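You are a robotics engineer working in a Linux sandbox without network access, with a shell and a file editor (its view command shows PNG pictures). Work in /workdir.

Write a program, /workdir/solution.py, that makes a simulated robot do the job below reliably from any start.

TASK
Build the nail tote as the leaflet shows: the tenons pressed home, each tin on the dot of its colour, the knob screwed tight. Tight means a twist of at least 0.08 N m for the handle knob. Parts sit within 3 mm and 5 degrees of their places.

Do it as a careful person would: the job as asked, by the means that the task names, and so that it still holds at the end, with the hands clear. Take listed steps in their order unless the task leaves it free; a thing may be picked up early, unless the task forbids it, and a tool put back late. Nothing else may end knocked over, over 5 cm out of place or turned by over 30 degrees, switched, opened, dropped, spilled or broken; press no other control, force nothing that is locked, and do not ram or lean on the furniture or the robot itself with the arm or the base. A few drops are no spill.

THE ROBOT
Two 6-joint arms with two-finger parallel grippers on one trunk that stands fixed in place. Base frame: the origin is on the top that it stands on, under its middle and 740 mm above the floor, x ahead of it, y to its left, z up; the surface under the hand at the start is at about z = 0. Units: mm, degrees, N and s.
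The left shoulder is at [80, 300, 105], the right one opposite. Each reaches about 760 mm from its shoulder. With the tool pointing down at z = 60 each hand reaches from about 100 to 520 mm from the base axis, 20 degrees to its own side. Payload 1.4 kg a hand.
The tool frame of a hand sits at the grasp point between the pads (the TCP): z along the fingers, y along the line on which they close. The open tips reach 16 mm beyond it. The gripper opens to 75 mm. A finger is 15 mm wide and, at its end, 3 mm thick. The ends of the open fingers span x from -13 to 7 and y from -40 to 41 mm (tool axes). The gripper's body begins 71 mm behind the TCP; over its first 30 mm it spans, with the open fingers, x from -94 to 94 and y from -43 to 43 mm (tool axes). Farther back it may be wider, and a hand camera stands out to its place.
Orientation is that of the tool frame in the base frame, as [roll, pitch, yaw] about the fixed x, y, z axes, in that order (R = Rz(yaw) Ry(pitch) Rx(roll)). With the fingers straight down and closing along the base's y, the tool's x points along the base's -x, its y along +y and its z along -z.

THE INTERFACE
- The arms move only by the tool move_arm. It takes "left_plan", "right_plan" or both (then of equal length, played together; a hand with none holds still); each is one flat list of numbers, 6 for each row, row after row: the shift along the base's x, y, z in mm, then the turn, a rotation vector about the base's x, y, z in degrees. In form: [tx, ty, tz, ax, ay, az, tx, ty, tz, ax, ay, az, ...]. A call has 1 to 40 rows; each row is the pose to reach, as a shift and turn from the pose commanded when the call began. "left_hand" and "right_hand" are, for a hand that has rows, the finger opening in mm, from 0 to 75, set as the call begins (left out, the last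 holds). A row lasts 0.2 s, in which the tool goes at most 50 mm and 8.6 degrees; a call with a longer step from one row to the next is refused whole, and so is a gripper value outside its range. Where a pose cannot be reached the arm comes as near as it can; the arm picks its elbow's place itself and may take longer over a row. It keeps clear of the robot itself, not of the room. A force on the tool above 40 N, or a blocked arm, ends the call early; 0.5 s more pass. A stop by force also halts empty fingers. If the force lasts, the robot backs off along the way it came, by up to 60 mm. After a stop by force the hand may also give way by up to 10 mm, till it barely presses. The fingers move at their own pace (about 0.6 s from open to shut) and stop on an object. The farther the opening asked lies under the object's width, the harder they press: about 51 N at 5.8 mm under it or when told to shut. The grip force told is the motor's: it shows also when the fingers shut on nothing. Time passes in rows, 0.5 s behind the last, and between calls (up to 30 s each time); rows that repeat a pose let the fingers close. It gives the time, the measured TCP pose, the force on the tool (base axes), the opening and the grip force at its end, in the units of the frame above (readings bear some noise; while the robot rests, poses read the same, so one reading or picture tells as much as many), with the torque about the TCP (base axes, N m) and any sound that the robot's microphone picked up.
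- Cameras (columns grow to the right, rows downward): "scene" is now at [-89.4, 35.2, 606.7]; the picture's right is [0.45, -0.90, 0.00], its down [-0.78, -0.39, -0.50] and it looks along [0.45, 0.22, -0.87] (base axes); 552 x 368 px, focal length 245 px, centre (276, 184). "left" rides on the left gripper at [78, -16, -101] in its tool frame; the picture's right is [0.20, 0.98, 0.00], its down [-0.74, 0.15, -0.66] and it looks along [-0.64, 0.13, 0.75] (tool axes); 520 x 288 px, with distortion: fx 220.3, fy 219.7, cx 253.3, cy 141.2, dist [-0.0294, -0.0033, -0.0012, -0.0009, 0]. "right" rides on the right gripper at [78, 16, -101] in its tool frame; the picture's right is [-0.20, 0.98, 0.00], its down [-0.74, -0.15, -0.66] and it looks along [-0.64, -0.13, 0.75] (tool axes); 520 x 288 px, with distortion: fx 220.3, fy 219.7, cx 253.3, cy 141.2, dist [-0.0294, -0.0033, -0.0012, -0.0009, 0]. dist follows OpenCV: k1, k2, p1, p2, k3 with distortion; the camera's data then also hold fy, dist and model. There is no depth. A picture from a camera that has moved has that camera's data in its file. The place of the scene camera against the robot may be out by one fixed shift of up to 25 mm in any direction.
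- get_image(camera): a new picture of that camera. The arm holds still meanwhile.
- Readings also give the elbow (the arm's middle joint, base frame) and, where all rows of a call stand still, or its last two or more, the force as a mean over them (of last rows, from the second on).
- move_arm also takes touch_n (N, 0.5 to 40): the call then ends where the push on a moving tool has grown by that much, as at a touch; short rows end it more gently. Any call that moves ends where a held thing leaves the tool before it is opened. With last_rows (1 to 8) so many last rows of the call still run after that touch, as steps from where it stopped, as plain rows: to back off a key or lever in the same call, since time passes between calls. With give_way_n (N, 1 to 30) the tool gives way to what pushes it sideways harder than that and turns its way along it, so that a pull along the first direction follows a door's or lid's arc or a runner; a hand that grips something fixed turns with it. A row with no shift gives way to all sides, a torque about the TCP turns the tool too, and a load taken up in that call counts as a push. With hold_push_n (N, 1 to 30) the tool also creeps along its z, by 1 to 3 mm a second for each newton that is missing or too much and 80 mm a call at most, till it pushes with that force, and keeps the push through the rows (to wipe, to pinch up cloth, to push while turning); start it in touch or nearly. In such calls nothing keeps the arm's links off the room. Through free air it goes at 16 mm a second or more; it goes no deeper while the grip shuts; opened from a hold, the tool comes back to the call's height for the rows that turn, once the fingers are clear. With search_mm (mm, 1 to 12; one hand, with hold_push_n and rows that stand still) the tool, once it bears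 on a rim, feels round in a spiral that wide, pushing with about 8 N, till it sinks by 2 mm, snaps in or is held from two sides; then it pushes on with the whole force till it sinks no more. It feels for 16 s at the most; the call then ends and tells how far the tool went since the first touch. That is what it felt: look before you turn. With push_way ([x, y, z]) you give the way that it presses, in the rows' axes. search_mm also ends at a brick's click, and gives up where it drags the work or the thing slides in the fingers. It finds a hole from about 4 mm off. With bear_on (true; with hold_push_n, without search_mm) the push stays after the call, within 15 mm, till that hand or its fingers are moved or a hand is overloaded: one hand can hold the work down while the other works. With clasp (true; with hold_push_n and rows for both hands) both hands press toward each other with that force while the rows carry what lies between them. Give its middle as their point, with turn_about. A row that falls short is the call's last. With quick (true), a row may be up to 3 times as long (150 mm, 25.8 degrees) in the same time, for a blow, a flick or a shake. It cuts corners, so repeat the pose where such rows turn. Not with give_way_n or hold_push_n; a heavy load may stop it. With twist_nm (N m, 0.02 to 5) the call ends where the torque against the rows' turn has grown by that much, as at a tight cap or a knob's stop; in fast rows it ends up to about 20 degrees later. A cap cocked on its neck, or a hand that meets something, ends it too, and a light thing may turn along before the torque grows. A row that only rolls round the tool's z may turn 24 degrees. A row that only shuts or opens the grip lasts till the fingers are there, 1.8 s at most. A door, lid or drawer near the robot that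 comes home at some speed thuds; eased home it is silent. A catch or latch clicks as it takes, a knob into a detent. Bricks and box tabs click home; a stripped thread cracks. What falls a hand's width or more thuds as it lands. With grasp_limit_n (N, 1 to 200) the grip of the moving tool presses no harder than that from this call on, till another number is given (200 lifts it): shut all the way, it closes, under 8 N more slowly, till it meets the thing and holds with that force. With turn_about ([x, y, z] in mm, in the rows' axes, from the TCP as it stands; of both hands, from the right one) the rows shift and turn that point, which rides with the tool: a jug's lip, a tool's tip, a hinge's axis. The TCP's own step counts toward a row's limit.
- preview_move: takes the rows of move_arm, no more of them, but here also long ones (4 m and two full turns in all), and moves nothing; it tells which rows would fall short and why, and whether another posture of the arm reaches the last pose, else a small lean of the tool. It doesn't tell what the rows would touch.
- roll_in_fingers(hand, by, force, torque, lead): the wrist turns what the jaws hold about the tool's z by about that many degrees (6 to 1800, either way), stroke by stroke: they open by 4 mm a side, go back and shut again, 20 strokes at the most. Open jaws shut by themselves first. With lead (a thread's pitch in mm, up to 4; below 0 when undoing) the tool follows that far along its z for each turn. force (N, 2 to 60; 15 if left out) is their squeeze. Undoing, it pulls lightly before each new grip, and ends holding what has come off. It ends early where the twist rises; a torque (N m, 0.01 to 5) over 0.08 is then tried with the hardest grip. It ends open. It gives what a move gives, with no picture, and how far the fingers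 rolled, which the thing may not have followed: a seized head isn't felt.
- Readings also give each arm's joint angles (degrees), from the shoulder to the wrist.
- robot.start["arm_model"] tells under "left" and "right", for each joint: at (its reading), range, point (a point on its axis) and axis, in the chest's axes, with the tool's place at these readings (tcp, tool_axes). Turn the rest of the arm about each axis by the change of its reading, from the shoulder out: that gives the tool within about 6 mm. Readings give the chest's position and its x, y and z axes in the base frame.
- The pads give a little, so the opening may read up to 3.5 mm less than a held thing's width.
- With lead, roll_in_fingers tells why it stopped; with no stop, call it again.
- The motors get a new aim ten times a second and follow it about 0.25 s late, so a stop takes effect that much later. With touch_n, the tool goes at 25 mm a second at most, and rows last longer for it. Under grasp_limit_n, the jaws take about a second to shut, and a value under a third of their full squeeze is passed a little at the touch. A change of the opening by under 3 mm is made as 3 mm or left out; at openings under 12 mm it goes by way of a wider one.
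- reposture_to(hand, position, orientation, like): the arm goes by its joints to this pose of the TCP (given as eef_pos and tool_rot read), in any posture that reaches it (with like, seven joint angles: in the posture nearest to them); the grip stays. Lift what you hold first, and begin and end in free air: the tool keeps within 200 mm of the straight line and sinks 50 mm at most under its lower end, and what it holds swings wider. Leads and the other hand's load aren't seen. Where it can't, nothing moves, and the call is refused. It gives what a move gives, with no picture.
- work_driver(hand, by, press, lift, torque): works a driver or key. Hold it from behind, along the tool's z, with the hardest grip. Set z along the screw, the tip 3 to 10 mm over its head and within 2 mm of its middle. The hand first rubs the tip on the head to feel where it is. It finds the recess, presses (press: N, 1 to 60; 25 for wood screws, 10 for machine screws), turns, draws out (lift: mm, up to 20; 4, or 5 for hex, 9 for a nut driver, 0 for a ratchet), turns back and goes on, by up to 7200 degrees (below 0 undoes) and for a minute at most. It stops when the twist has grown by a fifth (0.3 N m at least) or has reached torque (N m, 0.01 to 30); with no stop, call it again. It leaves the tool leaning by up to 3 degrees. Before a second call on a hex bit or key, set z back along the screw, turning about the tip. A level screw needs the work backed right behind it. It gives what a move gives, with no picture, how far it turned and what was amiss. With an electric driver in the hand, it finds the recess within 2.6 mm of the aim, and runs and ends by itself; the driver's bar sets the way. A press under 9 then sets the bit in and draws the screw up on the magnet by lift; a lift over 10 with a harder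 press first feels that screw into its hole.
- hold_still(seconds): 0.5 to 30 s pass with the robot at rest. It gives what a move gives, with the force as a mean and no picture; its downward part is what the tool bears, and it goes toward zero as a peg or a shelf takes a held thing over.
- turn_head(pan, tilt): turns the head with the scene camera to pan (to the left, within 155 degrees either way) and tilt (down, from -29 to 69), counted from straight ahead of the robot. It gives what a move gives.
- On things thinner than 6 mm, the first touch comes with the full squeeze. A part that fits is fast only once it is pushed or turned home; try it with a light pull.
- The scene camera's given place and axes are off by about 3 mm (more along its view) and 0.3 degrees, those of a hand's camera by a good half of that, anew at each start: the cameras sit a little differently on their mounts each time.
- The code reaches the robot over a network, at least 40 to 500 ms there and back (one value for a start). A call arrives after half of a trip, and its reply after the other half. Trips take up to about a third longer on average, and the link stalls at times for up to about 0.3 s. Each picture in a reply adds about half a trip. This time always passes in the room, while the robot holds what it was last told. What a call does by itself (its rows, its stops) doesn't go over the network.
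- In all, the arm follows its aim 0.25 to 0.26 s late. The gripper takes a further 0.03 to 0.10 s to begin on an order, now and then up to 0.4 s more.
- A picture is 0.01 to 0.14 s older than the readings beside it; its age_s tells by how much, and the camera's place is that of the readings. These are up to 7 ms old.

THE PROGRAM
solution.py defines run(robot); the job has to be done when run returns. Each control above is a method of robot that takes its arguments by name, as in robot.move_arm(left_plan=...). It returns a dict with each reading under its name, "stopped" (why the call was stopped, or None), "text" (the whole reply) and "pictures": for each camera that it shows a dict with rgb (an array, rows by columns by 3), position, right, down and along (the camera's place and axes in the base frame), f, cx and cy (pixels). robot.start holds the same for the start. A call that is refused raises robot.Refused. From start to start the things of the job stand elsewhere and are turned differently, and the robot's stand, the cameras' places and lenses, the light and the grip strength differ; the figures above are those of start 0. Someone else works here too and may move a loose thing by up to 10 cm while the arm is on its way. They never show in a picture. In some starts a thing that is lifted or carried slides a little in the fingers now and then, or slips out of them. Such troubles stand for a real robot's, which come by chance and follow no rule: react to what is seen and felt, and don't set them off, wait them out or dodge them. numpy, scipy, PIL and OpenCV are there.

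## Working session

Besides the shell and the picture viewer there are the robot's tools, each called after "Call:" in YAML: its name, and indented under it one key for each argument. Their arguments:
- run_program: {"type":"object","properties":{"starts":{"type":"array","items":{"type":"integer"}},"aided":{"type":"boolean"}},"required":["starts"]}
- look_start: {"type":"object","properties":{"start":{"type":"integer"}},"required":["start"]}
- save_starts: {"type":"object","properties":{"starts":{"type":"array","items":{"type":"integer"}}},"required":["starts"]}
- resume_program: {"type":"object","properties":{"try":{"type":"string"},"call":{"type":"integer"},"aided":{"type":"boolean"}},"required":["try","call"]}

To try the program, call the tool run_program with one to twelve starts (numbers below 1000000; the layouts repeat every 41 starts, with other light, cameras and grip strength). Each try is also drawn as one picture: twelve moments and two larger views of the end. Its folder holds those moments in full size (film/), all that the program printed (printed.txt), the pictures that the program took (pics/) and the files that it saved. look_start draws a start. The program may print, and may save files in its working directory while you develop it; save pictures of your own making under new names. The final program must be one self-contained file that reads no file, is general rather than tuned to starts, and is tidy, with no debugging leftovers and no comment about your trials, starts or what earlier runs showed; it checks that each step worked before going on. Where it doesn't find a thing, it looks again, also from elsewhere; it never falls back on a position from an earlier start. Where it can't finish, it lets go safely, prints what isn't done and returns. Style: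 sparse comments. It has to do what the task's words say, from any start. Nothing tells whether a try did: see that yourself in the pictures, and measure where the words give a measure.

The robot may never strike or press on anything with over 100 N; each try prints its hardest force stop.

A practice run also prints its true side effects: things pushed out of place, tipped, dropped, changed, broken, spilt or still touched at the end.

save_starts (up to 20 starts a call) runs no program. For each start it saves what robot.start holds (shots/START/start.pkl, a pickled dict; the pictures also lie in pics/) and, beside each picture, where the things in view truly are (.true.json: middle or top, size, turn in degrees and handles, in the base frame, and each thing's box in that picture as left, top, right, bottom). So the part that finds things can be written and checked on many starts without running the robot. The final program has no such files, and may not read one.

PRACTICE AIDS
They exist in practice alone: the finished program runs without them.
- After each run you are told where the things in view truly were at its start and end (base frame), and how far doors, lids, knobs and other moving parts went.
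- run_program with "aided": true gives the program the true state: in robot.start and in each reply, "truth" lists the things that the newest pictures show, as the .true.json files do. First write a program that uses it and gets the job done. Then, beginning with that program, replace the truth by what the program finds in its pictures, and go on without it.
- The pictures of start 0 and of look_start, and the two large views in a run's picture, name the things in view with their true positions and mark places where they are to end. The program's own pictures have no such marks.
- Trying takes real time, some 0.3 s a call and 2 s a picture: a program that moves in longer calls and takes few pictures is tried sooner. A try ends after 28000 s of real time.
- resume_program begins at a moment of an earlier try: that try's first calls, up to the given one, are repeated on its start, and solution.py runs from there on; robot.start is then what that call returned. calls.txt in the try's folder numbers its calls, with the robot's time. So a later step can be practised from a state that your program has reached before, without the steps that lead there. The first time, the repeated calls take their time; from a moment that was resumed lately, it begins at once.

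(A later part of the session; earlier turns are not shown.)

```bash
cd /workdir/dev; cat src/h_hands.py
```

```text
# ---------------------------------------------------------------- looking, picking up and putting down

TIPS = (0, 0, 16)
PADS = np.array([-1.5, 0, 9])
STILL, HALF_TURNS, TURNS = (pose(Rz(np.arange(0, 360, step))) for step in (360, 180, 15))
LEANS = pose(Rx(np.arange(-36, 37, 12)))
LIKE_POSES = {"floor": STILL, "tin": TURNS, "knob": TURNS, "rod": LEANS}
THICK = {"cross": 8, "end": 12, "long": 8, "side": 8}


def raised(T, height):
    return shift(0, 0, height) @ T


class Grasp:
    """A tool pose in a thing's frame, the room beside each finger on taking and leaving, and the rise that frees them."""

    def __init__(self, R, at, width, room, rise, cost=0.0):
        self.G, self.width, self.rise, self.cost = pose(R, at), width, rise, cost
        self.openings = tuple(min(width + 2 * gap, 75) for gap in room)

    def out(self, T, share=1.0):
        way = unit(UP - T[..., :3, 2])
        return pose(T[..., :3, :3], T[..., :3, 3] + way * share * self.rise / np.maximum(way[..., 2:], 0.7))


def overreach(tilt):
    """How far the fingertips reach below the middle of the pads."""
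    return 7 * np.cos(np.radians(tilt)) + 6 * abs(np.sin(np.radians(tilt)))


def round_grasps(kind, tilts=(0, 10, 20, 30, 37, 42, -10, -20), room=11):
    """Fingertips on the top of a tin or on the foot of the knob; steeply tilted ones take a tin by its middle."""
    out = []
    for tilt in tilts:
        height = overreach(tilt) + (43.5 if kind == "tin" else 3)
        if not -35 < tilt < 55:
            height = 36 if kind == "tin" else 10
        out.append(Grasp(down(0, tilt), UP * height - down(0, tilt) @ PADS, 40 if kind == "tin" else 28, (room, 4.5), 30,
                         min(abs(tilt), 60) / 15))
    return out


def panel_grasps(kind):
    """Fingers on both faces, from above."""
    height, rise = {"cross": (35, 31), "end": (130, 48)}.get(kind, (39, 27))
    places = {"cross": (-20, 20, -40, 40, 46), "end": (0,), "long": (-50, -55, -60), "side": (-12, -6, 0, 8, -55, -70)}
    return [Grasp(down(0, tilt), [x, 0, height], THICK[kind], (6.5, 6.5), rise, abs(tilt) / 12 + abs(x) / 20)
            for x in places[kind] for tilt in (0, 8, 15, 22, 30, 40, -8, -15)]


def edge_grasps(kind):
    """Fingers on the edges of a panel's neck or tooth, slanting, so that it can be taken lying and set down standing."""
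    places = {"end": [(0, 131, 43.3, 7, 0), (0, 106, 54, 7, 6)], "cross": [(x, 34, 49.3, 2.6, 0) for x in (-29, 29)]}
    out = []
    for (x, z, width, room, cost), tilt in itertools.product(places.get(kind, ()), (-42, -50, -70, -90, 45, 55, 70, 90)):
        R = down(90, tilt)
        y = -np.sign(tilt) * (overreach(90 - abs(tilt)) + 2 - THICK[kind] / 2)
        out.append(Grasp(R, [x, y, z] - R @ PADS, width, (room, room), 26, cost + abs(tilt) / 45))
    return out


def rod_grasps(*places, depth=6):
    """Fingers across the rod, at places given as (x, yaw), the best first."""
    return [Grasp(down(yaw, tilt), [x, 0, 0] - down(yaw, tilt) @ [-1.5, 0, depth], 16, (8, 8), 28, 2 * k + abs(tilt) / 15)
            for k, (x, yaw) in enumerate(places) for tilt in (0, 10, 20, 30, -10)]


def all_grasps(kind):
    if kind in THICK:
        return panel_grasps(kind) + edge_grasps(kind)
    if kind == "rod":
        return rod_grasps(*itertools.product((-20, -60, 25), (0, 180)), depth=10)
    return round_grasps(kind, (0, 15, 30, 42, 50, 56, 62, 75, 90, 130, -15, -30, -42, -48, -70, -90, -130))


class Plan:
    """Which hand takes a thing how, and which of the thing's like poses it has at the pick and at the goal."""

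    def __init__(self, score=-np.inf, ease=-np.inf, side=None, grasp=None, turn_from=None, turn_to=None):
        self.score, self.ease, self.side, self.grasp = score, ease, side, grasp
        self.turn_from, self.turn_to = turn_from, turn_to


class Hands:
    def __init__(self, robot):
        self.rig = Rig(robot)
        self.world, self.plans, self.missing, self.snaps = self.rig.world, {}, {}, 0

    def look(self, camera, *loose):
        """Takes a picture and fits to it the tote, the racked and held things, and these loose ones."""
        world = self.world
        names = [name for name in world.kind if world.parent[name] or name in ("floor", *loose)]
        surprises = [name for name in names if world.parent[name] in (None, *SIGN)]
        self.view = self.rig.view(camera)
        return world.observe(self.view, names, surprises)

    def look_both(self, side):
        """Looks from both hands. If what one holds does not match, it is sought anew between the pads."""
        world, name = self.world, self.world.load(side)
        self.look(side)
        own = self.view
        if self.look(OTHER[side]).get(name, 0) > 0.35 or not name:
            return
        search, before = Search(world, name), world.value[name]
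        for view in (own, self.view):
            search.add(view)
        T, score = search.in_hand()
        if score > max(0.15, search.score(world.where(name)[None], 1.0, 110)[0] + 0.08):
            world.put(name, inv(world.where(side)) @ T, np.zeros(6), side)
            world.doubt_in_hand(name, [2, 0.3, 2, 0.5, 2, 0.5])
            for view in (self.view, own):
                world.observe(view, [name])
            slid = offset(world.value[name] @ inv(before))
            print(">> slid", name, slid, round(score, 2))  #D
            if max(norm(slid[:3]), norm(slid[3:])) > 7:
                raise Trouble(f"the {name} has slid in the fingers")

    def inspect(self, side):
        """Has the other hand look at what this one holds."""
        world, name = self.world, self.world.load(side)
        if not self.rig.busy(OTHER[side]):
            keys = apply(world.where(name), SHAPES[world.kind[name]].corners * 0.6 + SHAPES[world.kind[name]].corners.mean(0) * 0.4)
            across = world.where(side)[:3, 1]
            toward = unit(keys.mean(0) - arm_base(OTHER[side]))
            if self.watch(OTHER[side], keys, heading(toward + across * np.sign(across @ toward)), 40):
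                self.look_both(side)

    def spot(self, view, names):
        """Looks for these things anywhere in a picture. Returns those that it has not found."""
        world, survey, missing = self.world, Survey(self.world, view), []
        for name in names:
            if name == "floor":
                T, match = survey.floor()
                if match > 0.45:
                    world.put(name, T, [12, 12, 0.1, 0.1, 0.1, 3], kind=name)
            elif name == "racks":
                T, match = survey.racks()
                if match > 0.35:
                    world.put(name, T, [12, 12, 0.1, 0.05, 0.05, 3])
                    for part, place in RACKED.items():
                        world.put(part, place, [1, 0.7, 0.3, 1.5, 0.1, 0.4], name, part.split()[0])
            else:
                T, match = survey.round_thing(name)
                if match > 0.55:
                    world.put(name, T, [10, 10, 0.1, 0.1, 0.1, 0], kind="tin" if name in DOTS else name)
            if match <= {"floor": 0.45, "racks": 0.35}.get(name, 0.55):
                missing.append(name)
            else:
                world.observe(view, list(RACKED) if name == "racks" else [name])
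        return missing

    def find(self, *names):
        """Finds things from the head, and then from the hands, with the arms out of the way."""
        for side in SIGN:
            self.park(side)
        for pan in (15, -25, 50):
            self.rig.take(self.rig.robot.turn_head(pan=pan, tilt=60))
            names = self.spot(self.rig.view("scene"), names)
            if not names:
                return
        for side, x, y in [(side, x, y * s) for x, y in ((150, 100), (400, 100), (330, 300)) for side, s in SIGN.items()]:
            self.watch(side, [[x, y, 30]], -30 * SIGN[side], 30, 260)
            names = self.spot(self.rig.view(side), names)
            self.park(side)
            if not names:
                return
        raise Trouble("cannot find " + ", ".join(names))

    def hunt(self, name, near, seeds):
        """Finds a thing that has fallen or been moved, however it lies: until two views in a row agree on it."""
        world, rig, search = self.world, self.rig, Search(self.world, name)
        world.put(name, shift(0, 0, -500), np.zeros(6))
        rig.take(rig.robot.turn_head(pan=float(np.clip(heading(near + [80, 0, 0]), -60, 60)), tilt=58))
        self.look("scene")
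        search.add(self.view)
        if name == "floor" or name in ROUND:
            survey = Survey(world, self.view)
            seeds = seeds + [(survey.floor() if name == "floor" else survey.round_thing(name))[0]]
        T, score = search.at_rest(near, np.array(seeds))
        sides = sorted((side for side in SIGN if not world.load(side)), key=lambda side: norm(arm_base(side) - T[:3, 3]))
        for (turn, tilt), side in itertools.product(((0, 10), (45, 30), (-45, 30), (0, 45)), sides):
            world.lay(name, T, 4)
            middle = apply(T, search.shape.corners.mean(0))
            key = middle if score > 0.25 else near * [1, 1, 0]
            if self.watch(side, [key], heading(key - arm_base(side)) + turn, tilt, 230 if score > 0.25 else 300):
                self.look(side, *self.loose())
                search.add(self.view)
                seeds = seeds + [T]
                T, score = search.at_rest(near, np.array(seeds))
                world.lay(name, T, 3)
                share = world.observe(self.view, [name]).get(name, 0)
                self.park(side)
                moved = norm(apply(T, search.shape.corners.mean(0)) - middle)
                print("  hunt", name, side, round(score, 2), round(share, 2), round(moved, 1), offset(T))  #D
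                if len(search.views) > 2 and score > 0.25 and moved < 6 and share > 0.35:
                    return
        raise Lost(name)

    def loose(self):
        return [name for name in self.world.kind if not self.world.parent[name] and name not in ("floor", *self.missing)]

    def park(self, side):
        if self.world.load(side):
            raise Blocked(f"the {side} hand is busy")
        if not self.rig.parked(side):
            self.rig.go(side, PARKED[side])

    def go(self, side, T, **options):
        try:
            self.rig.go(side, T, **options)
        except Blocked:
            self.park(OTHER[side])
            self.rig.go(side, T, **options)

    def viewpoint(self, room, keys, yaw, tilt, distance):
        world, side = self.world, room.side
        mount, best = world.mount[side], (np.inf, None)
        ray = mount[:3, :3] @ unit(np.array([0, -0.3, 1]))
        balls, solids = Room.arm_balls(world, OTHER[side]), world.solids()
        options = itertools.product(range(-90, 91, 15), range(-45, 31, 15), (1, 1.25, 1.55, 1.9))
        for cost, turn, lean, scale in sorted((abs(a) / 20 + abs(b) / 15 + 4 * (c - 1), a, b, c) for a, b, c in options):
            if cost > best[0]:
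                break
            R = down(yaw + turn, tilt + lean)
            eye = keys.mean(0) - R @ ray * distance * scale
            T = pose(R, eye - R @ mount[:3, 3])
            if room.ease(T) > 14:
                way = unit(keys - eye)
                hidden = (norm(np.cross(way[:, None], balls[:, :3] - eye)) < balls[:, 3]).any(1)
                for _, solid, frame in solids:
                    hidden |= solid.hides(apply(inv(frame), eye), apply(inv(frame), keys - 12 * way))
                best = min(best, (cost + 10 * hidden.mean(), T), key=lambda b: b[0])
        return best[1]

    def watch(self, side, keys, yaw, tilt=35, distance=200.0, later=()):
        """Brings a hand's camera to where it sees these points, clear of the other tool's later poses."""
        for berth in (22, 45, 75):
            room = Room(self.world, side, 75, later=later, berth=berth)
            T = self.viewpoint(room, np.array(keys, float), yaw, tilt, distance)
            if T is not None:
                with contextlib.suppress(Blocked):
                    self.rig.go(side, T, 75)
                    return True
        return False

    def plan(self, name, grasps, turns_from, goal, turns_to, lift, sides=("right", "left")):
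        """The best way to take a thing from where it is to the goal, lifting it by so much at both."""
        world, best = self.world, Plan()
        ends = list(zip((world.where(name) @ turns_from, goal @ turns_to), lift))
        if world.parent[name] in SIGN:
            sides, ends[0] = [world.parent[name]], (goal @ turns_to, 0)
            grasps, turns_from = [self.plans[sides[0]].grasp], turns_to
            grasps[0].G = inv(world.value[name])
        for side in sides:
            rooms = {opening: Room(world, side, opening, (name, OTHER[side]), False, sight=name in DOTS)
                     for opening in {opening for grasp in grasps for opening in grasp.openings}}
            for grasp in sorted(grasps, key=lambda g: g.cost):
                cost, found = grasp.cost + sides.index(side), []
                for (poses, height), opening in zip(ends, grasp.openings):
                    if min([20] + [score for score, _, _ in found]) - cost > best.score:
                        room, T = rooms[opening], poses @ grasp.G
                        ease = room.ease(T, grasp.out(T, 0.5), grasp.out(T), raised(T, height))
                        score = np.minimum(ease, 12) + 2 * np.minimum(ease, 4)
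                        score -= abs(room.joints(T)[:, 4:] - [90, 0]) @ [0.02, 0.01]
                        found.append((score.max(), ease[score.argmax()], score.argmax()))
                if len(found) == 2 and min(found)[0] - cost > best.score:
                    (_, ease_from, i), (_, ease_to, j) = found
                    best = Plan(min(found)[0] - cost, min(ease_from, ease_to), side, grasp, turns_from[i], turns_to[j])
        return best

    def take(self, name, plan):
        """Brings the fingers round a thing, by sight, and shuts them."""
        world, rig, side, grasp = self.world, self.rig, plan.side, plan.grasp
        if world.parent[name] == side:
            return
        if plan.ease < 0:
            raise Blocked(f"no hand can get at the {name}")
        self.plans[side] = plan

        def tool(share=0.0):
            return grasp.out(world.where(name) @ plan.turn_from @ grasp.G, share)

        self.go(side, tool(1.2), opening=grasp.openings[0])
        for _ in range(4):
            share = self.look(side, name).get(name, 0)
            if name in ROUND and share < 0.5 and not Survey(world, self.view).shows(name) or name == "floor" and share < 0.35:
                raise Lost(name)
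            rig.line(side, tool(0.75), 8)
            self.look(side, name)
            rig.settle(side, tool(0.75), 1.0, TIPS, (1, 1, 0.2, 0.5, 0.5, 0.5), 3)
            a = rig.miss(side, tool(), TIPS)  #D
            rig.line(side, tool(), 8)
            b = rig.miss(side, tool(), TIPS)  #D
            rig.settle(side, tool(), 1.5, TIPS, (1, 1, 1, 0.3, 0.3, 0.3), 2)
            print("  pick", name, side, a[:3], b[:3], rig.miss(side, tool(), TIPS)[:3], round(plan.ease, 1))  #D
            if abs(rig.miss(side, tool(), TIPS)[2]) < 4:
                break
            rig.line(side, tool(1.2), 10)
        else:
            raise Trouble(f"the fingers do not get round the {name}")
        if not -4 < rig.grip(side, 0) - grasp.width < 2.5:
            self.release(plan.side)
            raise Lost(name)
        error = offset(inv(world.where(side)) @ tool())
        world.put(name, nudge(error * [1, 0, 1, 0, 1, 0]) @ inv(grasp.G), np.zeros(6), side)
        world.doubt_in_hand(name, [0.8, 0.25, 0.8, 0.4, 0.8, 0.4])

    def pick(self, name, plan, lift):
        """Takes a thing and lifts it by so much; one that is held already is only lifted clear."""
        world, side = self.world, plan.side
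        if world.parent[name] == side:
            room, heights = Room(world, side), np.arange(0, 71, 5)
            gaps = room.gaps(room.joints(np.array([raised(world.where(side), h) for h in heights])))
            lift = heights[np.minimum(np.min(gaps, 0), 8).argmax()]
        self.take(name, plan)
        self.rig.line(side, raised(world.where(side), lift), 14)

    def release(self, side):
        rig, plan = self.rig, self.plans[side]
        rig.relax(side)
        rig.grip(side, plan.grasp.openings[1])
        rig.line(side, plan.grasp.out(self.world.where(side)), 14)

    def put_down(self, name, plan, goal, lift):
        """Sets a held thing down on the table."""
        world, rig, side, rest = self.world, self.rig, plan.side, goal @ plan.turn_to

        def tool(height):
            return raised(rest, height) @ inv(world.value[name])

        self.go(side, tool(lift))
        if world.kind[name] in THICK or abs(plan.grasp.G[2, 2]) < 0.8:
            self.inspect(side)
        self.look(side)
        rig.line(side, tool(5), 14)
        if world.kind[name] in THICK:
            rig.settle(side, tool(5), 0.8, world.value[name][:3, 3], (0.05, 0.05, 0.2, 1, 1, 0.1))
        rig.line(side, tool(-2), 4)
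        rig.relax(side)
        T = world.where(name)
        print("  put", name, offset(inv(rest) @ T))  #D
        turn = pose(Rz(vrot(T[:3, :3] @ rest[:3, :3].T)[2]), [*T[:2, 3], rest[2, 3]])
        world.put(name, turn @ pose(rest[:3, :3]), [0.1] * 6)
        world.unsettle(name, 2.0)
        self.release(side)
        self.look(side, name)

    def free_spots(self, name, reserved, rest):
        """Places on the table, clear of all things and of the reserved floor pose, each with the turns that fit there."""
        room, kind = Room(self.world, "left", without=(name, "right")), self.world.kind[name]

        def spare(P):
            return np.minimum(room.spare(P), SHAPES["floor"].distance(apply(inv(reserved), P)) - 10)

        spots = np.array([[x, y, 10] for x in range(60, 501, 20) for y in range(-320, 321, 20)], float)
        gaps = spare(spots)
        home = [240, -150] if name in ROUND else self.world.where(name)[:2, 3] * 0.5 + [130, 0]
        turns = TURNS @ RESTS[kind][rest]
        if rest:
            turns = np.r_[turns, turns @ HALF_TURNS[1]]
        for k in [k for k in np.argsort(norm(spots[:, :2] - home) - 4 * np.minimum(gaps, 80)) if gaps[k] > 42][:150:3]:
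            spot = shift(*spots[k, :2], 0)
            P = SHAPES[kind].bulk @ back_turn(turns[:, :3, :3]) + (spot @ turns)[:, None, :3, 3]
            fits = spare(P.reshape(-1, 3)).reshape(len(turns), -1).min(1) > 15
            if fits.any():
                yield spot, turns[fits]

    def move_aside(self, name, reserved, planner=None, need=8, rest=0):
        """Takes a thing to a free spot; with a planner, to one from which that finds a plan of such ease."""
        world, kind, start, parent = self.world, self.world.kind[name], self.world.value[name], self.world.parent[name]
        like, here = LIKE_POSES.get(kind, HALF_TURNS), world.where(name)
        grasps = [g for g in all_grasps(kind) if parent in SIGN or self.plan(name, [g], like, here, like, (65, 65)).ease > 1]
        for spot, turns in self.free_spots(name, reserved, rest) if grasps else ():
            plan = self.plan(name, grasps, like, spot, turns, (65, 65))
            if plan.ease > 1:
                world.value[name], world.parent[name] = spot @ plan.turn_to, None
                good = planner is None or planner().ease > need
                world.value[name], world.parent[name] = start, parent
                if good:
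                    print("  aside", name, plan.side, round(plan.ease, 1), offset(plan.grasp.G), offset(spot @ plan.turn_to))  #D
                    self.pick(name, plan, 65)
                    self.put_down(name, plan, spot, 65)
                    return True
        return False

    def make_handy(self, name, planner, need=6):
        """Where no hand can well take a thing to its goal, stands it somewhere better, if need be lying in between."""
        world, kind, floor = self.world, self.world.kind[name], self.world.where("floor")

        def standing():
            spot = shift(*world.where(name)[:2, 3], 0)
            return self.plan(name, all_grasps(kind), LIKE_POSES.get(kind, HALF_TURNS), spot, TURNS @ RESTS[kind][0], (65, 65))

        if planner().ease < (0 if world.parent[name] in SIGN else need) and not self.move_aside(name, floor, planner, need + 2):
            if not world.upright(name) and len(RESTS[kind]) > 1 and self.move_aside(name, floor, standing, 4, 1):
                self.move_aside(name, floor, planner, need + 2)
```

```bash
cd /workdir/dev; cat src/i_job.py src/k_run.py; cat dbg.py ex19.py
```

```text
# ---------------------------------------------------------------- the job

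SEATS = {"cross 1": pose(Rz(90), [-CROSS_X, 0, 0]), "cross 2": pose(Rz(90), [CROSS_X, 0, 0]),
         "end 1": pose(Rz(90), [END_X, 0, 0]), "end 2": pose(Rz(90), [-END_X, 0, 0]),
         "long": np.eye(4), "side 1": shift(0, SIDE_Y, 0), "side 2": shift(0, -SIDE_Y, 0)}
MOUTH = {"cross": 12, "end": 12, "long": 40, "side": 40}
LOWEST = {"cross": 0, "end": 0, "long": 13, "side": 0}


class Job(Hands):
    def work_place(self):
        """A pose for the floor that both arms work well at, clear of the racks and of as many tins as can be."""
        world, floor = self.world, SHAPES["floor"]
        room = Room(world, "left", without=("right", "floor", *self.loose()))
        places = [pose(Rz(-90), [x, y, FLOOR_TOP]) for x in range(225, 271, 5) for y in range(45, 101, 5)]
        return min(places, key=lambda T: 30 * max(0, 22 - room.spare(apply(T, floor.bulk)).min())
                   + 25 * len(self.in_the_way(T)) + norm(T[:2, 3] - [250, 70]))

    def in_the_way(self, T):
        floor = SHAPES["floor"]
        return [name for name in self.loose() if floor.distance(apply(inv(T), self.world.where(name)[:3, 3])) < 42]

    def set_floor(self):
        world, place = self.world, self.work_place()
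        error = offset(inv(place) @ world.where("floor"))
        if not world.parent["floor"] and norm(error[:3]) < 12 and norm(error[3:]) < 5:
            return
        for name in [world.load(side) for side in SIGN if world.load(side) not in (None, "floor")] + self.in_the_way(place):
            if not self.move_aside(name, place):
                raise Trouble(f"the {name} is in the floor's way")
        grasps = [Grasp(down(yaw, tilt), [0, 0, 7 + tilt / 8], 54, (2.5, 2.5), 20, tilt / 5)
                  for yaw in (90, 270) for tilt in (0, 10, 20)]
        plan = self.plan("floor", grasps, STILL, place, STILL, (75, 75))
        self.pick("floor", plan, 75)
        self.put_down("floor", plan, place, 75)

    def plan_tin(self, name):
        goal = self.world.where("floor") @ shift(*DOTS[name], 0)
        if self.world.parent[name] == "floor":
            return self.plan(name, round_grasps("tin", room=5.5), TURNS, goal, TURNS, (0, 0))
        return self.plan(name, round_grasps("tin"), TURNS, goal, TURNS, (65, 68))

    def set_tin(self, name):
        if self.world.parent[name] != "floor":
            self.place_tin(name)

    def place_tin(self, name):
        """Carries a tin to its dot, or shifts it there within its compartment."""
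        world, rig = self.world, self.rig
        if world.parent[name] != "floor":
            self.make_handy(name, lambda: self.plan_tin(name))
        plan = self.plan_tin(name)
        side, seat = plan.side, shift(*DOTS[name], 0) @ plan.turn_to
        print("  tin", side, round(plan.ease, 1), plan.grasp.cost * 15)  #D
        if world.parent[name] == "floor":
            self.pick(name, plan, 4)
        else:
            self.pick(name, plan, 65)
            self.go(side, self.tool_for(name, raised(seat, 68)))
            self.lower_tin(name, side, seat)
        for _ in range(4):
            self.look(side)
            foot = world.value[name][:3, 3]
            if rig.settle(side, self.tool_for(name, raised(seat, 1.5)), 1.0, foot, (1, 1, 0.35, 0.3, 0.3, 0.02), 3):
                break
        b = offset(inv(seat) @ self.in_tote(name))  #D
        world.put(name, shift(*self.in_tote(name)[:2, 3], 0), [1.5, 1.5, 0.1, 0.1, 0.1, 0], "floor")
        self.release(side)
        self.look(side)
        print("  set", b, world.value[name][:2, 3] - DOTS[name])  #D

    def lower_tin(self, name, side, seat):
        """Lowers a tin between the dividers; where one holds it up, it is set right again."""
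        world, rig = self.world, self.rig
        self.look(side)
        for tried in range(5):
            rig.line(side, self.tool_for(name, raised(seat, 47)), 8)
            self.look(side)
            foot = world.value[name][:3, 3]
            rig.settle(side, self.tool_for(name, raised(seat, 46)), 1.2, foot, (1, 1, 0.2, 0.5, 0.5, 0.1), 3)
            rig.line(side, self.tool_for(name, raised(seat, 26)), 6)
            if self.in_tote(name)[2, 3] < 33:
                rig.line(side, self.tool_for(name, raised(seat, 6)), 8)
                self.look(side)
                return rig.line(side, self.tool_for(name, raised(seat, 1.5)), 4)
            print("  held up", offset(inv(seat) @ self.in_tote(name)))  #D
            world.unsettle(name, 2.0)
            if tried % 2:
                rig.line(side, self.tool_for(name, raised(seat, 68)), 12)
                self.inspect(side)
        raise Trouble(f"the {name} tin is held up")

    def check_tins(self):
        """Looks at all tins from both hands, and shifts those that are off their dots."""
        for limit in (1.7, 2.0, 2.3, 2.6):
            self.measure_tins()
            wrong = [name for name in DOTS if self.off_dot(name) > limit]
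            if not wrong:
                return
            for name in wrong:
                self.place_tin(name)
        raise Trouble("not all tins are on their dots")

    def measure_tins(self):
        world = self.world
        for name in DOTS:
            self.set_tin(name)
            world.doubt(name, [1.5, 1.5, 0, 0, 0, 0])
        for side in SIGN:
            self.park(OTHER[side])
            for x in (-30, 30):
                lids = [[x + dx, y, TIN_HEIGHT] for dx in (-32, 32) for y in (-29, 29)]
                self.watch(side, apply(world.where("floor"), lids), -x * SIGN[side] - 30 * SIGN[side], 20, 190)
                self.look(side)
        print("  tins", *[world.value[name][:2, 3] - DOTS[name] for name in DOTS])  #D

    def off_dot(self, name):
        return norm(self.in_tote(name)[:2, 3] - DOTS[name])

    def plan_panel(self, name):
        kind = self.world.kind[name]
        goal = raised(self.world.where("floor") @ SEATS[name], LOWEST[kind])
        return self.plan(name, panel_grasps(kind), HALF_TURNS, goal, HALF_TURNS,
                         (30, MOUTH[kind] + 12 - LOWEST[kind]), ("left", "right"))

    def tool_for(self, name, T):
        """The tool pose that brings a held thing to a pose in the tote's frame."""
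        return self.world.where("floor") @ T @ inv(self.world.value[name])

    def in_tote(self, name):
        return inv(self.world.where("floor")) @ self.world.where(name)

    def fit_panel(self, name):
        world, tenon = self.world, MOUTH[self.world.kind[name]] < 20
        if world.parent[name] != "floor":
            self.snaps = self.rig.snaps
            self.insert_panel(name)
        if tenon or self.lift_of(name) > 1.5:
            self.press_home(name)
        if tenon and self.rig.snaps == self.snaps:
            raise Trouble(f"the tenon of the {name} does not snap home")
        if not tenon and self.lift_of(name) > 2.5:
            raise Trouble(f"the {name} does not go down")
        seat = max(SEATS[name] @ HALF_TURNS, key=lambda T: T[:, 0] @ world.value[name][:, 0])
        world.put(name, seat, [0.2, 0.2, 0.3, 0.4, 0.2, 0.3], "floor")

    def lift_of(self, name):
        """How far the higher end of a board stands above its seat."""
        return apply(self.in_tote(name), [[-60, 0, 0], [60, 0, 0]])[:, 2].max()

    def insert_panel(self, name):
        world = self.world
        self.make_handy(name, lambda: self.plan_panel(name), 0)
        kind, plan = world.kind[name], self.plan_panel(name)
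        if plan.ease < 0:
            raise Blocked(f"no hand can bring the {name} to its place")
        side, seat, mouth = plan.side, SEATS[name] @ plan.turn_to, MOUTH[kind]
        self.pick(name, plan, 30 if world.parent[name] else 50)
        self.go(side, self.tool_for(name, raised(seat, mouth + 22) @ pose(Rz(35 * (kind == "long")))))
        keys = apply(world.where("floor") @ seat, [[x, 0, mouth - 8] for x in (-60, -30, 0, 30, 60)])
        later = [self.tool_for(name, raised(seat, height)) for height in (mouth + 5, 0)]
        self.watch(OTHER[side], keys, (75 if mouth < 20 else 45) * SIGN[side], later=later)
        world.unsettle(name, 1.0)
        self.look_both(side)
        if not (self.enter_tenon if mouth < 20 else self.enter_notches)(name, side, seat):
            raise Trouble(f"the {name} does not go in")
        left = 0 if mouth < 20 else max(self.in_tote(name)[2, 3], 0) / 2
        world.put(name, raised(seat, left), [0.2, 0.2, 0.8 + left, 0.4, 0.4 + left / 4, 0.3], "floor")
        self.release(plan.side)
        world.unsettle("floor", 1.5)
        self.look_both(side)
        print("  lift", self.lift_of(name))  #D

    def enter_tenon(self, name, side, seat):
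        """Dips one corner of the tenon into the slot, pushes it into the slot's corner and rights the panel."""
        world, rig, half = self.world, self.rig, THICK[self.world.kind[name]] / 2
        room = Room(world, side, without=(name, "floor"), loaded=False)

        def tipped(signs, along, across, height, nod, lean):
            corner = np.array([30, half, -12]) * signs
            T = pose(Ry(nod * signs[0]) @ Rx(-lean * signs[1]), np.array([30 - along, half - across, height]) * signs)
            return self.tool_for(name, seat @ T @ shift(*-corner))

        inset = 1 + 0.45 * half
        stages = [(0, (4, inset, 4, 6, 8), (0, 0, 0)), (3, (4, inset, -0.8, 6, 8), (0, 0, -2)),
                  (3, (4, 0, -2, 6, 8), (0, 2.6, -2)), (4, (4, 0, -2.5, 6, 0), (0, 1, -1)),
                  (3, (0, 0, -3, 6, 0), (1.3, 0, -0.5)), (5, (0, 0, -8, 0, 0), (1.3, 0, -3)),
                  (3, (0, 0, -11, 0, 0), (0, 0, -4))]
        grip = inv(world.value[name])[0, 3]
        corners = sorted((-min(room.ease(tipped((a, b, 1), *stages[0][1])), 8) - a * grip / 30, (a, b, 1))
                         for a in (1, -1) for b in (1, -1))
        corners = [signs for cost, signs in corners if cost < 0] or [corners[0][1]]
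        for _, signs in zip(range(7), itertools.cycle(corners)):
            corner = np.array([30, half, -12]) * signs
            rig.line(side, tipped(signs, 4, inset, 7, 6, 8), 12)
            self.look_both(side)
            tip = apply(world.value[name], corner)
            rig.settle(side, tipped(signs, *stages[0][1]), 1.3, tip, (0.7, 0.7, 0.5, 0.5, 0.5, 1), 3)
            axes = (world.where("floor") @ seat)[:3, :3] * signs
            log = []  #D
            for k, ((_, a, push_a), (rows, b, push_b)) in enumerate(zip(stages, stages[1:])):
                shares = (np.arange(rows) + 1)[:, None] / rows
                rig.guide(side, [tipped(signs, *v) for v in a + shares * np.subtract(b, a)],
                          (push_a + shares * np.subtract(push_b, push_a)) @ axes.T, tip)
                depth = -apply(self.in_tote(name), corner)[2]
                log.append(depth)  #D
                if k == 2 and depth < 1.0:
                    break
            rig.relax(side)
            print("  tenon", signs, np.array(log), offset(inv(seat) @ self.in_tote(name)))  #D
            if self.in_tote(name)[2, 3] < 5.5:
                return True
            rig.line(side, raised(world.where(side), 8 + max(depth, 0)), 8)
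            world.unsettle("floor", 1.5)
            world.unsettle(name, 1.0)
        return False

    def enter_notches(self, name, side, seat):
        """Lowers a board into its notches; where it is held up, it is set right again and wriggled."""
        world, rig, lowest = self.world, self.rig, LOWEST[self.world.kind[name]]
        hover = 44
        for _ in range(7):
            rig.line(side, self.tool_for(name, raised(seat, hover)), 10)
            self.look_both(side)
            middle = world.value[name][:3, 3]
            rig.settle(side, self.tool_for(name, raised(seat, hover)), 0.8, middle, (1, 1, 0.2, 0.5, 0.5, 1.5), 4)
            log = [offset(inv(seat) @ self.in_tote(name))]  #D
            for goal in (33, 13, -2):
                if max(goal, lowest - 2) < hover - 4:
                    rig.line(side, self.tool_for(name, raised(seat, max(goal, lowest - 2))), 6)
                    if self.in_tote(name)[2, 3] > max(goal, lowest - 2) + 4:
                        break
            height = self.in_tote(name)[2, 3]
            print("  notch", log[0], offset(inv(seat) @ self.in_tote(name)))  #D
            if height < lowest + 3.5:
                return True
            hover = height + 4
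            world.unsettle("floor", 0.7)
            world.unsettle(name, 1.0)
        return False

    def press_home(self, name):
        """Presses on the middle of a panel's top edge; with a tenon, until that snaps."""
        world, rig, tall = self.world, self.rig, self.world.kind[name] == "end"
        opening, tenon = 6 if tall else 24, MOUTH[world.kind[name]] < 20
        grasps = [Grasp(down(yaw, tilt), UP * (154 if tall else 40) - 16 * down(yaw, tilt)[:, 2], opening, (0, 0),
                        14, tilt / 10) for yaw in (range(0, 360, 15) if tall else (90, 270)) for tilt in (0, 10, 20, 30)]
        plan = self.plan(name, grasps, STILL, world.where(name), STILL, (14, 14), ("left", "right"))
        side = plan.side
        self.go(side, raised(world.where(name) @ plan.grasp.G, 15 if tenon else 25), opening=opening)
        self.look(side)
        T = world.where(name) @ plan.grasp.G
        rig.settle(side, raised(T, 15), 1.2, TIPS, tries=3)
        rig.line(side, raised(T, -3 - world.value[name][2, 3]), 8)
        for force in (12, 17, 22, 27, 32) if tenon else (8,):
            rig.press(side, -force * UP, TIPS, 3)
            if rig.snaps > self.snaps:
                break
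        rig.relax(side)
        rig.line(side, raised(T, 15), 12)
        print("  press", name, force, rig.snaps - self.snaps)  #D
        if not tenon:
            world.value[name][2, 3] = 0
            world.doubt(name, [0, 0, 3, 0, 1, 0])
            self.look_both(side)


# ---------------------------------------------------------------- the whole job

class Build(Handle):
    oriented = False

    def get_bearings(self):
        """Finds everything, and from several views of it the errors of both arms."""
        world, rig, pictures = self.world, self.rig, self.rig.robot.start["pictures"]
        for side in SIGN:
            world.observe_fingers(rig.view(side, pictures[side], False))
        rig.anchor()
        self.spot(rig.view("scene", pictures["scene"]), ["floor", "racks", *ROUND])
        self.find("floor", "racks", *ROUND)
        self.look_round()
        self.oriented = True

    def look_round(self, sides=tuple(SIGN)):
        """Shows each hand's camera the floor, until it has plainly matched in two views."""
        world = self.world
        for side in sides:
            matched = 0
            for view in VIEWS[side]:
                if matched < 2 and self.watch(side, [world.where("floor")[:3, 3]], *view):
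                    picture, kept = self.rig.view(side), (dict(world.value), world.P)
                    if world.observe(picture, list(world.kind)).get("floor", 0) > 0.55:
                        Survey(world, picture)
                        matched += 1
                    else:
                        world.value, world.P = kept
            self.park(side)
            if not matched:
                raise Trouble(f"the {side} camera does not make out the floor")

    def mislay(self, name):
        """Takes note that a thing is not where it was thought to be."""
        world = self.world
        if name not in self.missing:
            print(">> LOST", name, world.parent[name], "t", self.rig.reply["clock"], offset(world.where(name)))  #D
            seats = [world.where("floor") @ SEATS[name]] if name in SEATS else []
            racked = [world.where("racks") @ RACKED[name]] if name in RACKED else []
            self.missing[name] = world.where(name)[:3, 3], [world.where(name), *seats, *racked]
            world.put(name, shift(0, 0, -500), np.zeros(6))

    def free_hands(self):
        """Hands that carry nothing let go of what they grip and get out of the way."""
        world, rig = self.world, self.rig
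        if self.knob_started and world.load("left") == "rod":
            self.leave_rod()
        for side in ("right", "left"):
            if not world.load(side):
                if side == "right" and self.knob_started and norm(rig.miss(side, self.knob_at(0, 0), self.knob_face())[:3]) < 25:
                    self.leave_knob()
                elif rig.busy(side):
                    self.release(side)
                self.park(side)

    def recover(self):
        """After a trouble: looks at what the hands hold and at all loose things, and finds what is missing."""
        world = self.world
        self.free_hands()
        if "floor" not in self.missing:
            self.rig.take(self.rig.robot.turn_head(pan=10, tilt=60))
            if self.look("scene").get("floor", 0) < 0.35 and not world.parent["floor"]:
                world.unsettle("floor", 12.0)
                self.look("scene")
            survey = Survey(world, self.view)
            for name in self.loose():
                if name in ROUND and not survey.hidden(name) and not survey.shows(name):
                    self.mislay(name)
        for name, (near, seeds) in list(self.missing.items()):
            self.hunt(name, near, seeds)
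            del self.missing[name]
            report(self, name)  #D

    def steps(self):
        yield "finding the parts", self.get_bearings
        yield "floor", self.set_floor
        for name in SEATS:
            yield name, functools.partial(self.fit_panel, name)
        for name in DOTS:
            yield name + " tin", functools.partial(self.set_tin, name)
        yield "tins on their dots", self.check_tins
        yield "rod", self.fit_rod
        yield "knob", self.fit_knob

    def attempt(self, step, tries=12):
        for tried in range(tries):
            try:
                if tried and self.oriented:
                    self.recover()
                return step()
            except (Trouble, self.rig.robot.Refused) as trouble:
                print("  TROUBLE", str(trouble)[:70], NPIC[0], [(t.name, t.lineno) for t in traceback.extract_tb(trouble.__traceback__)][1:5])  #D
                if isinstance(trouble, Lost):
                    self.mislay(trouble.name)
                if tried == tries - 1:
                    raise

    def withdraw(self):
        """Lets go safely: what a hand holds is stood on the table or lowered onto what is under it."""
        world, rig = self.world, self.rig
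        for side in ("right", "left"):
            name = world.load(side)
                if name and name != "floor" and not self.in_line(name):
                    self.move_aside(name, world.where("floor"))
                if world.load(side) and not self.in_line(name):
                    height = apply(world.where(name), SHAPES[world.kind[name]].bulk)[:, 2].min()
                    rig.line(side, raised(world.where(side), -height), 5, touch_n=6)
                if world.load(side):
                    world.put(name, world.where(name), np.ones(6))
                    self.release(side)
            self.free_hands()


VIEWS = {"left": ((-40, 10, 230), (0, 30, 200), (-20, 20, 280), (-60, 30, 200), (10, 10, 240)),
         "right": ((75, 35, 260), (45, 20, 220), (60, 25, 300), (30, 35, 220), (80, 20, 230))}


def run(robot):
    job = Build(robot)
    steps = list(job.steps())
    try:
        while steps:
            job.attempt(steps[0][1])
            steps.pop(0)
    except Exception as trouble:
        print(f"Stopped: {trouble}. Not done:", ", ".join(label for label, _ in steps))
    job.withdraw()

# ---- development helpers
import pickle, time
np.set_printoptions(precision=1,suppress=True,linewidth=200)
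NPIC=[0]; NERR=[0]; SNAP=[True]; VERB=[False]
def notes(r): return [l for l in r['text'].split('\n') if l and not l.startswith(('left_','right_','chest','head','clock','left joints','right joints'))]
def snap(w,v,names,tag=''):
    k=2; im=cv2.resize(v.rgb,None,fx=k,fy=k,interpolation=cv2.INTER_CUBIC)
    for o in w.outlines(v,names).values():
        for u in v.pixel(o.points): cv2.circle(im,(int((u[0]+.5)*k),int((u[1]+.5)*k)),0,(0,255,255),-1)
    cv2.imwrite('o%03d_%s.jpg'%(NPIC[0],v.camera[0]),(im if v.camera=='scene' else im[::-1,::-1])[...,::-1],[1,90])
_observe=World.observe
def observe(self,view,names,*a,**k):
    NPIC[0]+=1
    pickle.dump((self.__dict__,{n:v for n,v in view.__dict__.items() if n not in ('image','slopes','rgb','free')},cv2.imencode('.png',np.dstack([view.rgb,view.free]))[1],list(names),a),open('s%03d.pkl'%NPIC[0],'wb'))
    r=_observe(self,view,names,*a,**k); print('  see',NPIC[0],view.camera[0],' '.join('%s %.2f'%(n.replace(' ',''),v) for n,v in r.items()))
    if SNAP[0]: snap(self,view,names)
    return r
World.observe=observe
_take=Rig.take
def take(self,reply):
    if reply.get('stopped') or ('heard' in reply['text'] and 'heard: snap' not in reply['text']) or 'reach' in reply['text'] or 'short' in reply['text']: 
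        NERR[0]+=1; print('  !! t=%.0f'%reply['clock'],reply.get('stopped') or '',[n.replace('out of reach, approached as far as the arm can','')[:160] for n in notes(reply)])
        if NERR[0]>40: raise SystemError
    return _take(self,reply)
Rig.take=take
def from_truth(w,truth,sig=1.5):
    for t in truth:
        n=t['name']; c=np.array(t['centre']); s=[sig,sig,.1,.1,.1,sig]
        if n=='tote floor': w.put('floor',pose(Rz(t['yaw']),c+[0,0,7]),s,kind='floor')
        elif n=='long divider':
            w.put('racks',shift(c[0],c[1],0),[sig,sig,.1,.05,.05,.3])
            for m,T in RACKED.items(): w.put(m,T,[1,.7,.3,1.5,.1,.4],'racks',m.split()[0])
        elif n.endswith('tin'): w.put(n.split()[0],pose(p=c-[0,0,29]),s,kind='tin')
        elif n=='handle knob': w.put('knob',pose(p=c-[0,0,11]),s,kind='knob')
def calib(job):
    w=job.world; c=w.where('floor')[:3,3]
    for s,views in (('left',((-40,10,230),(0,30,200))),('right',((75,35,260),(45,20,220)))):
        for yaw,tilt,d in views:
            job.watch(s,[c],yaw,tilt,d); job.look(s,*w.kind)
        job.park(s)
def begin(robot):
    job=Job(robot); rig,w=job.rig,job.world; from_truth(w,robot.start['truth'])
    for s in SIGN:
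        w.observe_fingers(rig.view(s,robot.start['pictures'][s],False)); rig.anchor(s)
    return job,rig,w
import sys,atexit
_out=open('log.txt','w'); _print=print
def print(*a,**k):
    _print(*a,file=_out,flush=True,**k)
    if a and any(str(a[0]).lstrip().startswith(p) for p in ('TROUBLE','>>')): _print(' '.join(map(str,a))[:150 if '>>' in a[0] else 70])

import traceback
def guarded(f):
    def run(robot):
        try: f(robot)
        except Exception as e:
            print(traceback.format_exc()); _print('CRASH',repr(e)[:100],[ (t.name,t.lineno) for t in traceback.extract_tb(e.__traceback__)][-4:])
    return run
import glob
CALLS=[0]
class Counted:
    def __init__(s,r): s.r=r; s.start=r.start; s.Refused=r.Refused
    def __getattr__(s,k):
        f=getattr(s.r,k)
        def g(*a,**kw):
            CALLS[0]+=1; r=f(*a,**kw)
            if k=='get_image' and r.get('truth'):
                TRUTH[0]=r['truth']
                for t in r['truth']:
                    if t['name'] not in ('tote side','tote end','cross divider'): LAST[t['name']]=t
            return r
        return g
def ck(job,tag):
    print('== CK',tag,'call',CALLS[0],'pic',NPIC[0],'t',job.rig.reply['clock'])
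    extra={k:v for k,v in job.__dict__.items() if k not in ('rig','world','view','plans') and not callable(v)}
    extra['plans']={s:dict(p.__dict__,grasp=p.grasp.__dict__) for s,p in job.plans.items()}
    pickle.dump((job.world.__dict__,{s:a.__dict__ for s,a in job.rig.arms.items()},CALLS[0],extra),open('ck_%s.pkl'%tag.replace(' ',''),'wb'))
def restore(robot,run,tag):
    job=Build(Counted(robot)); d,arms,CALLS[0],extra=pickle.load(open(glob.glob('/workdir/runs/%s*/ck_%s.pkl'%(run,tag))[0],'rb'))
    job.world.__dict__.update(d); job.__dict__.update({k:v for k,v in extra.items() if k!='plans'})
    for s,p in extra.get('plans',{}).items():
        g=Grasp.__new__(Grasp); g.__dict__.update(p['grasp']); job.plans[s]=Plan(0); job.plans[s].__dict__.update(p,grasp=g)
    for s in arms: job.rig.arms[s].__dict__.update({k:v for k,v in arms[s].items() if k!='band'})
    return job,job.rig,job.world
_send=Rig.send; _fr=open('fric.pkl','wb')
def send(self,side,aims,*a,**k):
    arm=self.arms[side]; q0=arm.q.copy(); st=(arm.friction.copy(),arm.bias.copy(),arm.aim); r=_send(self,side,aims,*a,**k)
    pickle.dump((side,q0,np.array(aims),arm.aim,arm.q,st,self.world.load(side),sys._getframe(1).f_code.co_name,sys._getframe(2).f_code.co_name,arm.force),_fr); _fr.flush(); return r
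Rig.send=send
_grip=Rig.grip
def grip(self,side,opening,**k):
    r=_grip(self,side,opening,**k); print('  grip',side,opening,r,self.reply[side+'_grip_force']); 
    if VERB[0]: self.view(side)
    return r
Rig.grip=grip

TRUTH=[[]]; LAST={}
def check(job,tag):
    if 'handle knob' in LAST and 'tote end' in [t['name'] for t in TRUTH[0]]:
        w=job.world; k=np.array(LAST['handle knob']['centre']); e=min((np.array(t['centre']) for t in TRUTH[0] if t['name']=='tote end'),key=lambda c:norm(c-k))
        R=w.where('floor')[:3,:3]; est=apply(w.where('knob'),[0,0,11])-apply(w.where('end 1'),[0,0,71])
        print('  check',tag,NPIC[0],(est-(k-e))@R)
def verdict(job):
    job.rig.view('scene'); T=TRUTH[0]; F=[t for t in T if t['name']=='tote floor']
    if not F: return
    c=np.array(F[0]['centre']); R=job.world.where('floor')[:3,:3]; out=[]
    for t in T:
        p=(np.array(t['centre'])-c)@R-[0,0,7]; n=t['name']
        if n.endswith('tin'): e=p-[*DOTS[n.split()[0]],29]
        elif n=='handle rod': e=p-[0,0,130]
        elif n=='handle knob': e=p-[114,0,130]
        elif n=='long divider': e=p-[0,0,20]
        elif n=='tote side': e=abs(p)-[0,58,20]
        elif n=='tote end': e=abs(p)-[96,0,71]
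        elif n=='cross divider': e=abs(p)-[31,0,14]
        else: continue
        out.append('%s %.1f'%(n.split()[0 if n[0] not in 'ht' else 1][:3],norm(e)))
    print('>> verdict',' '.join(out))

def gather(job,name,at):
    rig,w=job.rig,job.world
    for s in SIGN:
        if not w.load(s): job.park(s)
    def shot(cam):
        job.look(cam); pickle.dump((name,at,TRUTH[0]),open('d%03d.pkl'%NPIC[0],'wb'))
    shot('scene')
    key={'cross':'cross divider','end':'tote end','side':'tote side','long':'long divider','rod':'handle rod','knob':'handle knob','floor':'tote floor'}.get(name.split()[0],name+' nail tin')
    c=[t for t in TRUTH[0] if t['name']==key]; p=at[:3,3]*[1,1,0]+[0,0,20]
    if c:
        t=max(c,key=lambda t:t['tilt']*10-norm(t['centre']-p)) if name!='rod' else c[0]; p=np.array(t['centre']); print('>> lies',t['centre'],t['yaw'],t['tilt'])
    for s in SIGN:
        if not w.load(s):
            for yaw,tilt in ((-30*SIGN[s],10),(-60*SIGN[s],35)):
                job.watch(s,[p],yaw,tilt,230); shot(s)
            job.park(s)
@guarded
def run(robot):
    job=Build(Counted(robot)); w=job.world
    try:
        for tag,step in job.steps():
            ck(job,tag); job.attempt(step)
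        job.park('left'); job.park('right'); ck(job,'done'); print('>> DONE',job.rig.reply['clock'])
    finally:
        verdict(job)
```

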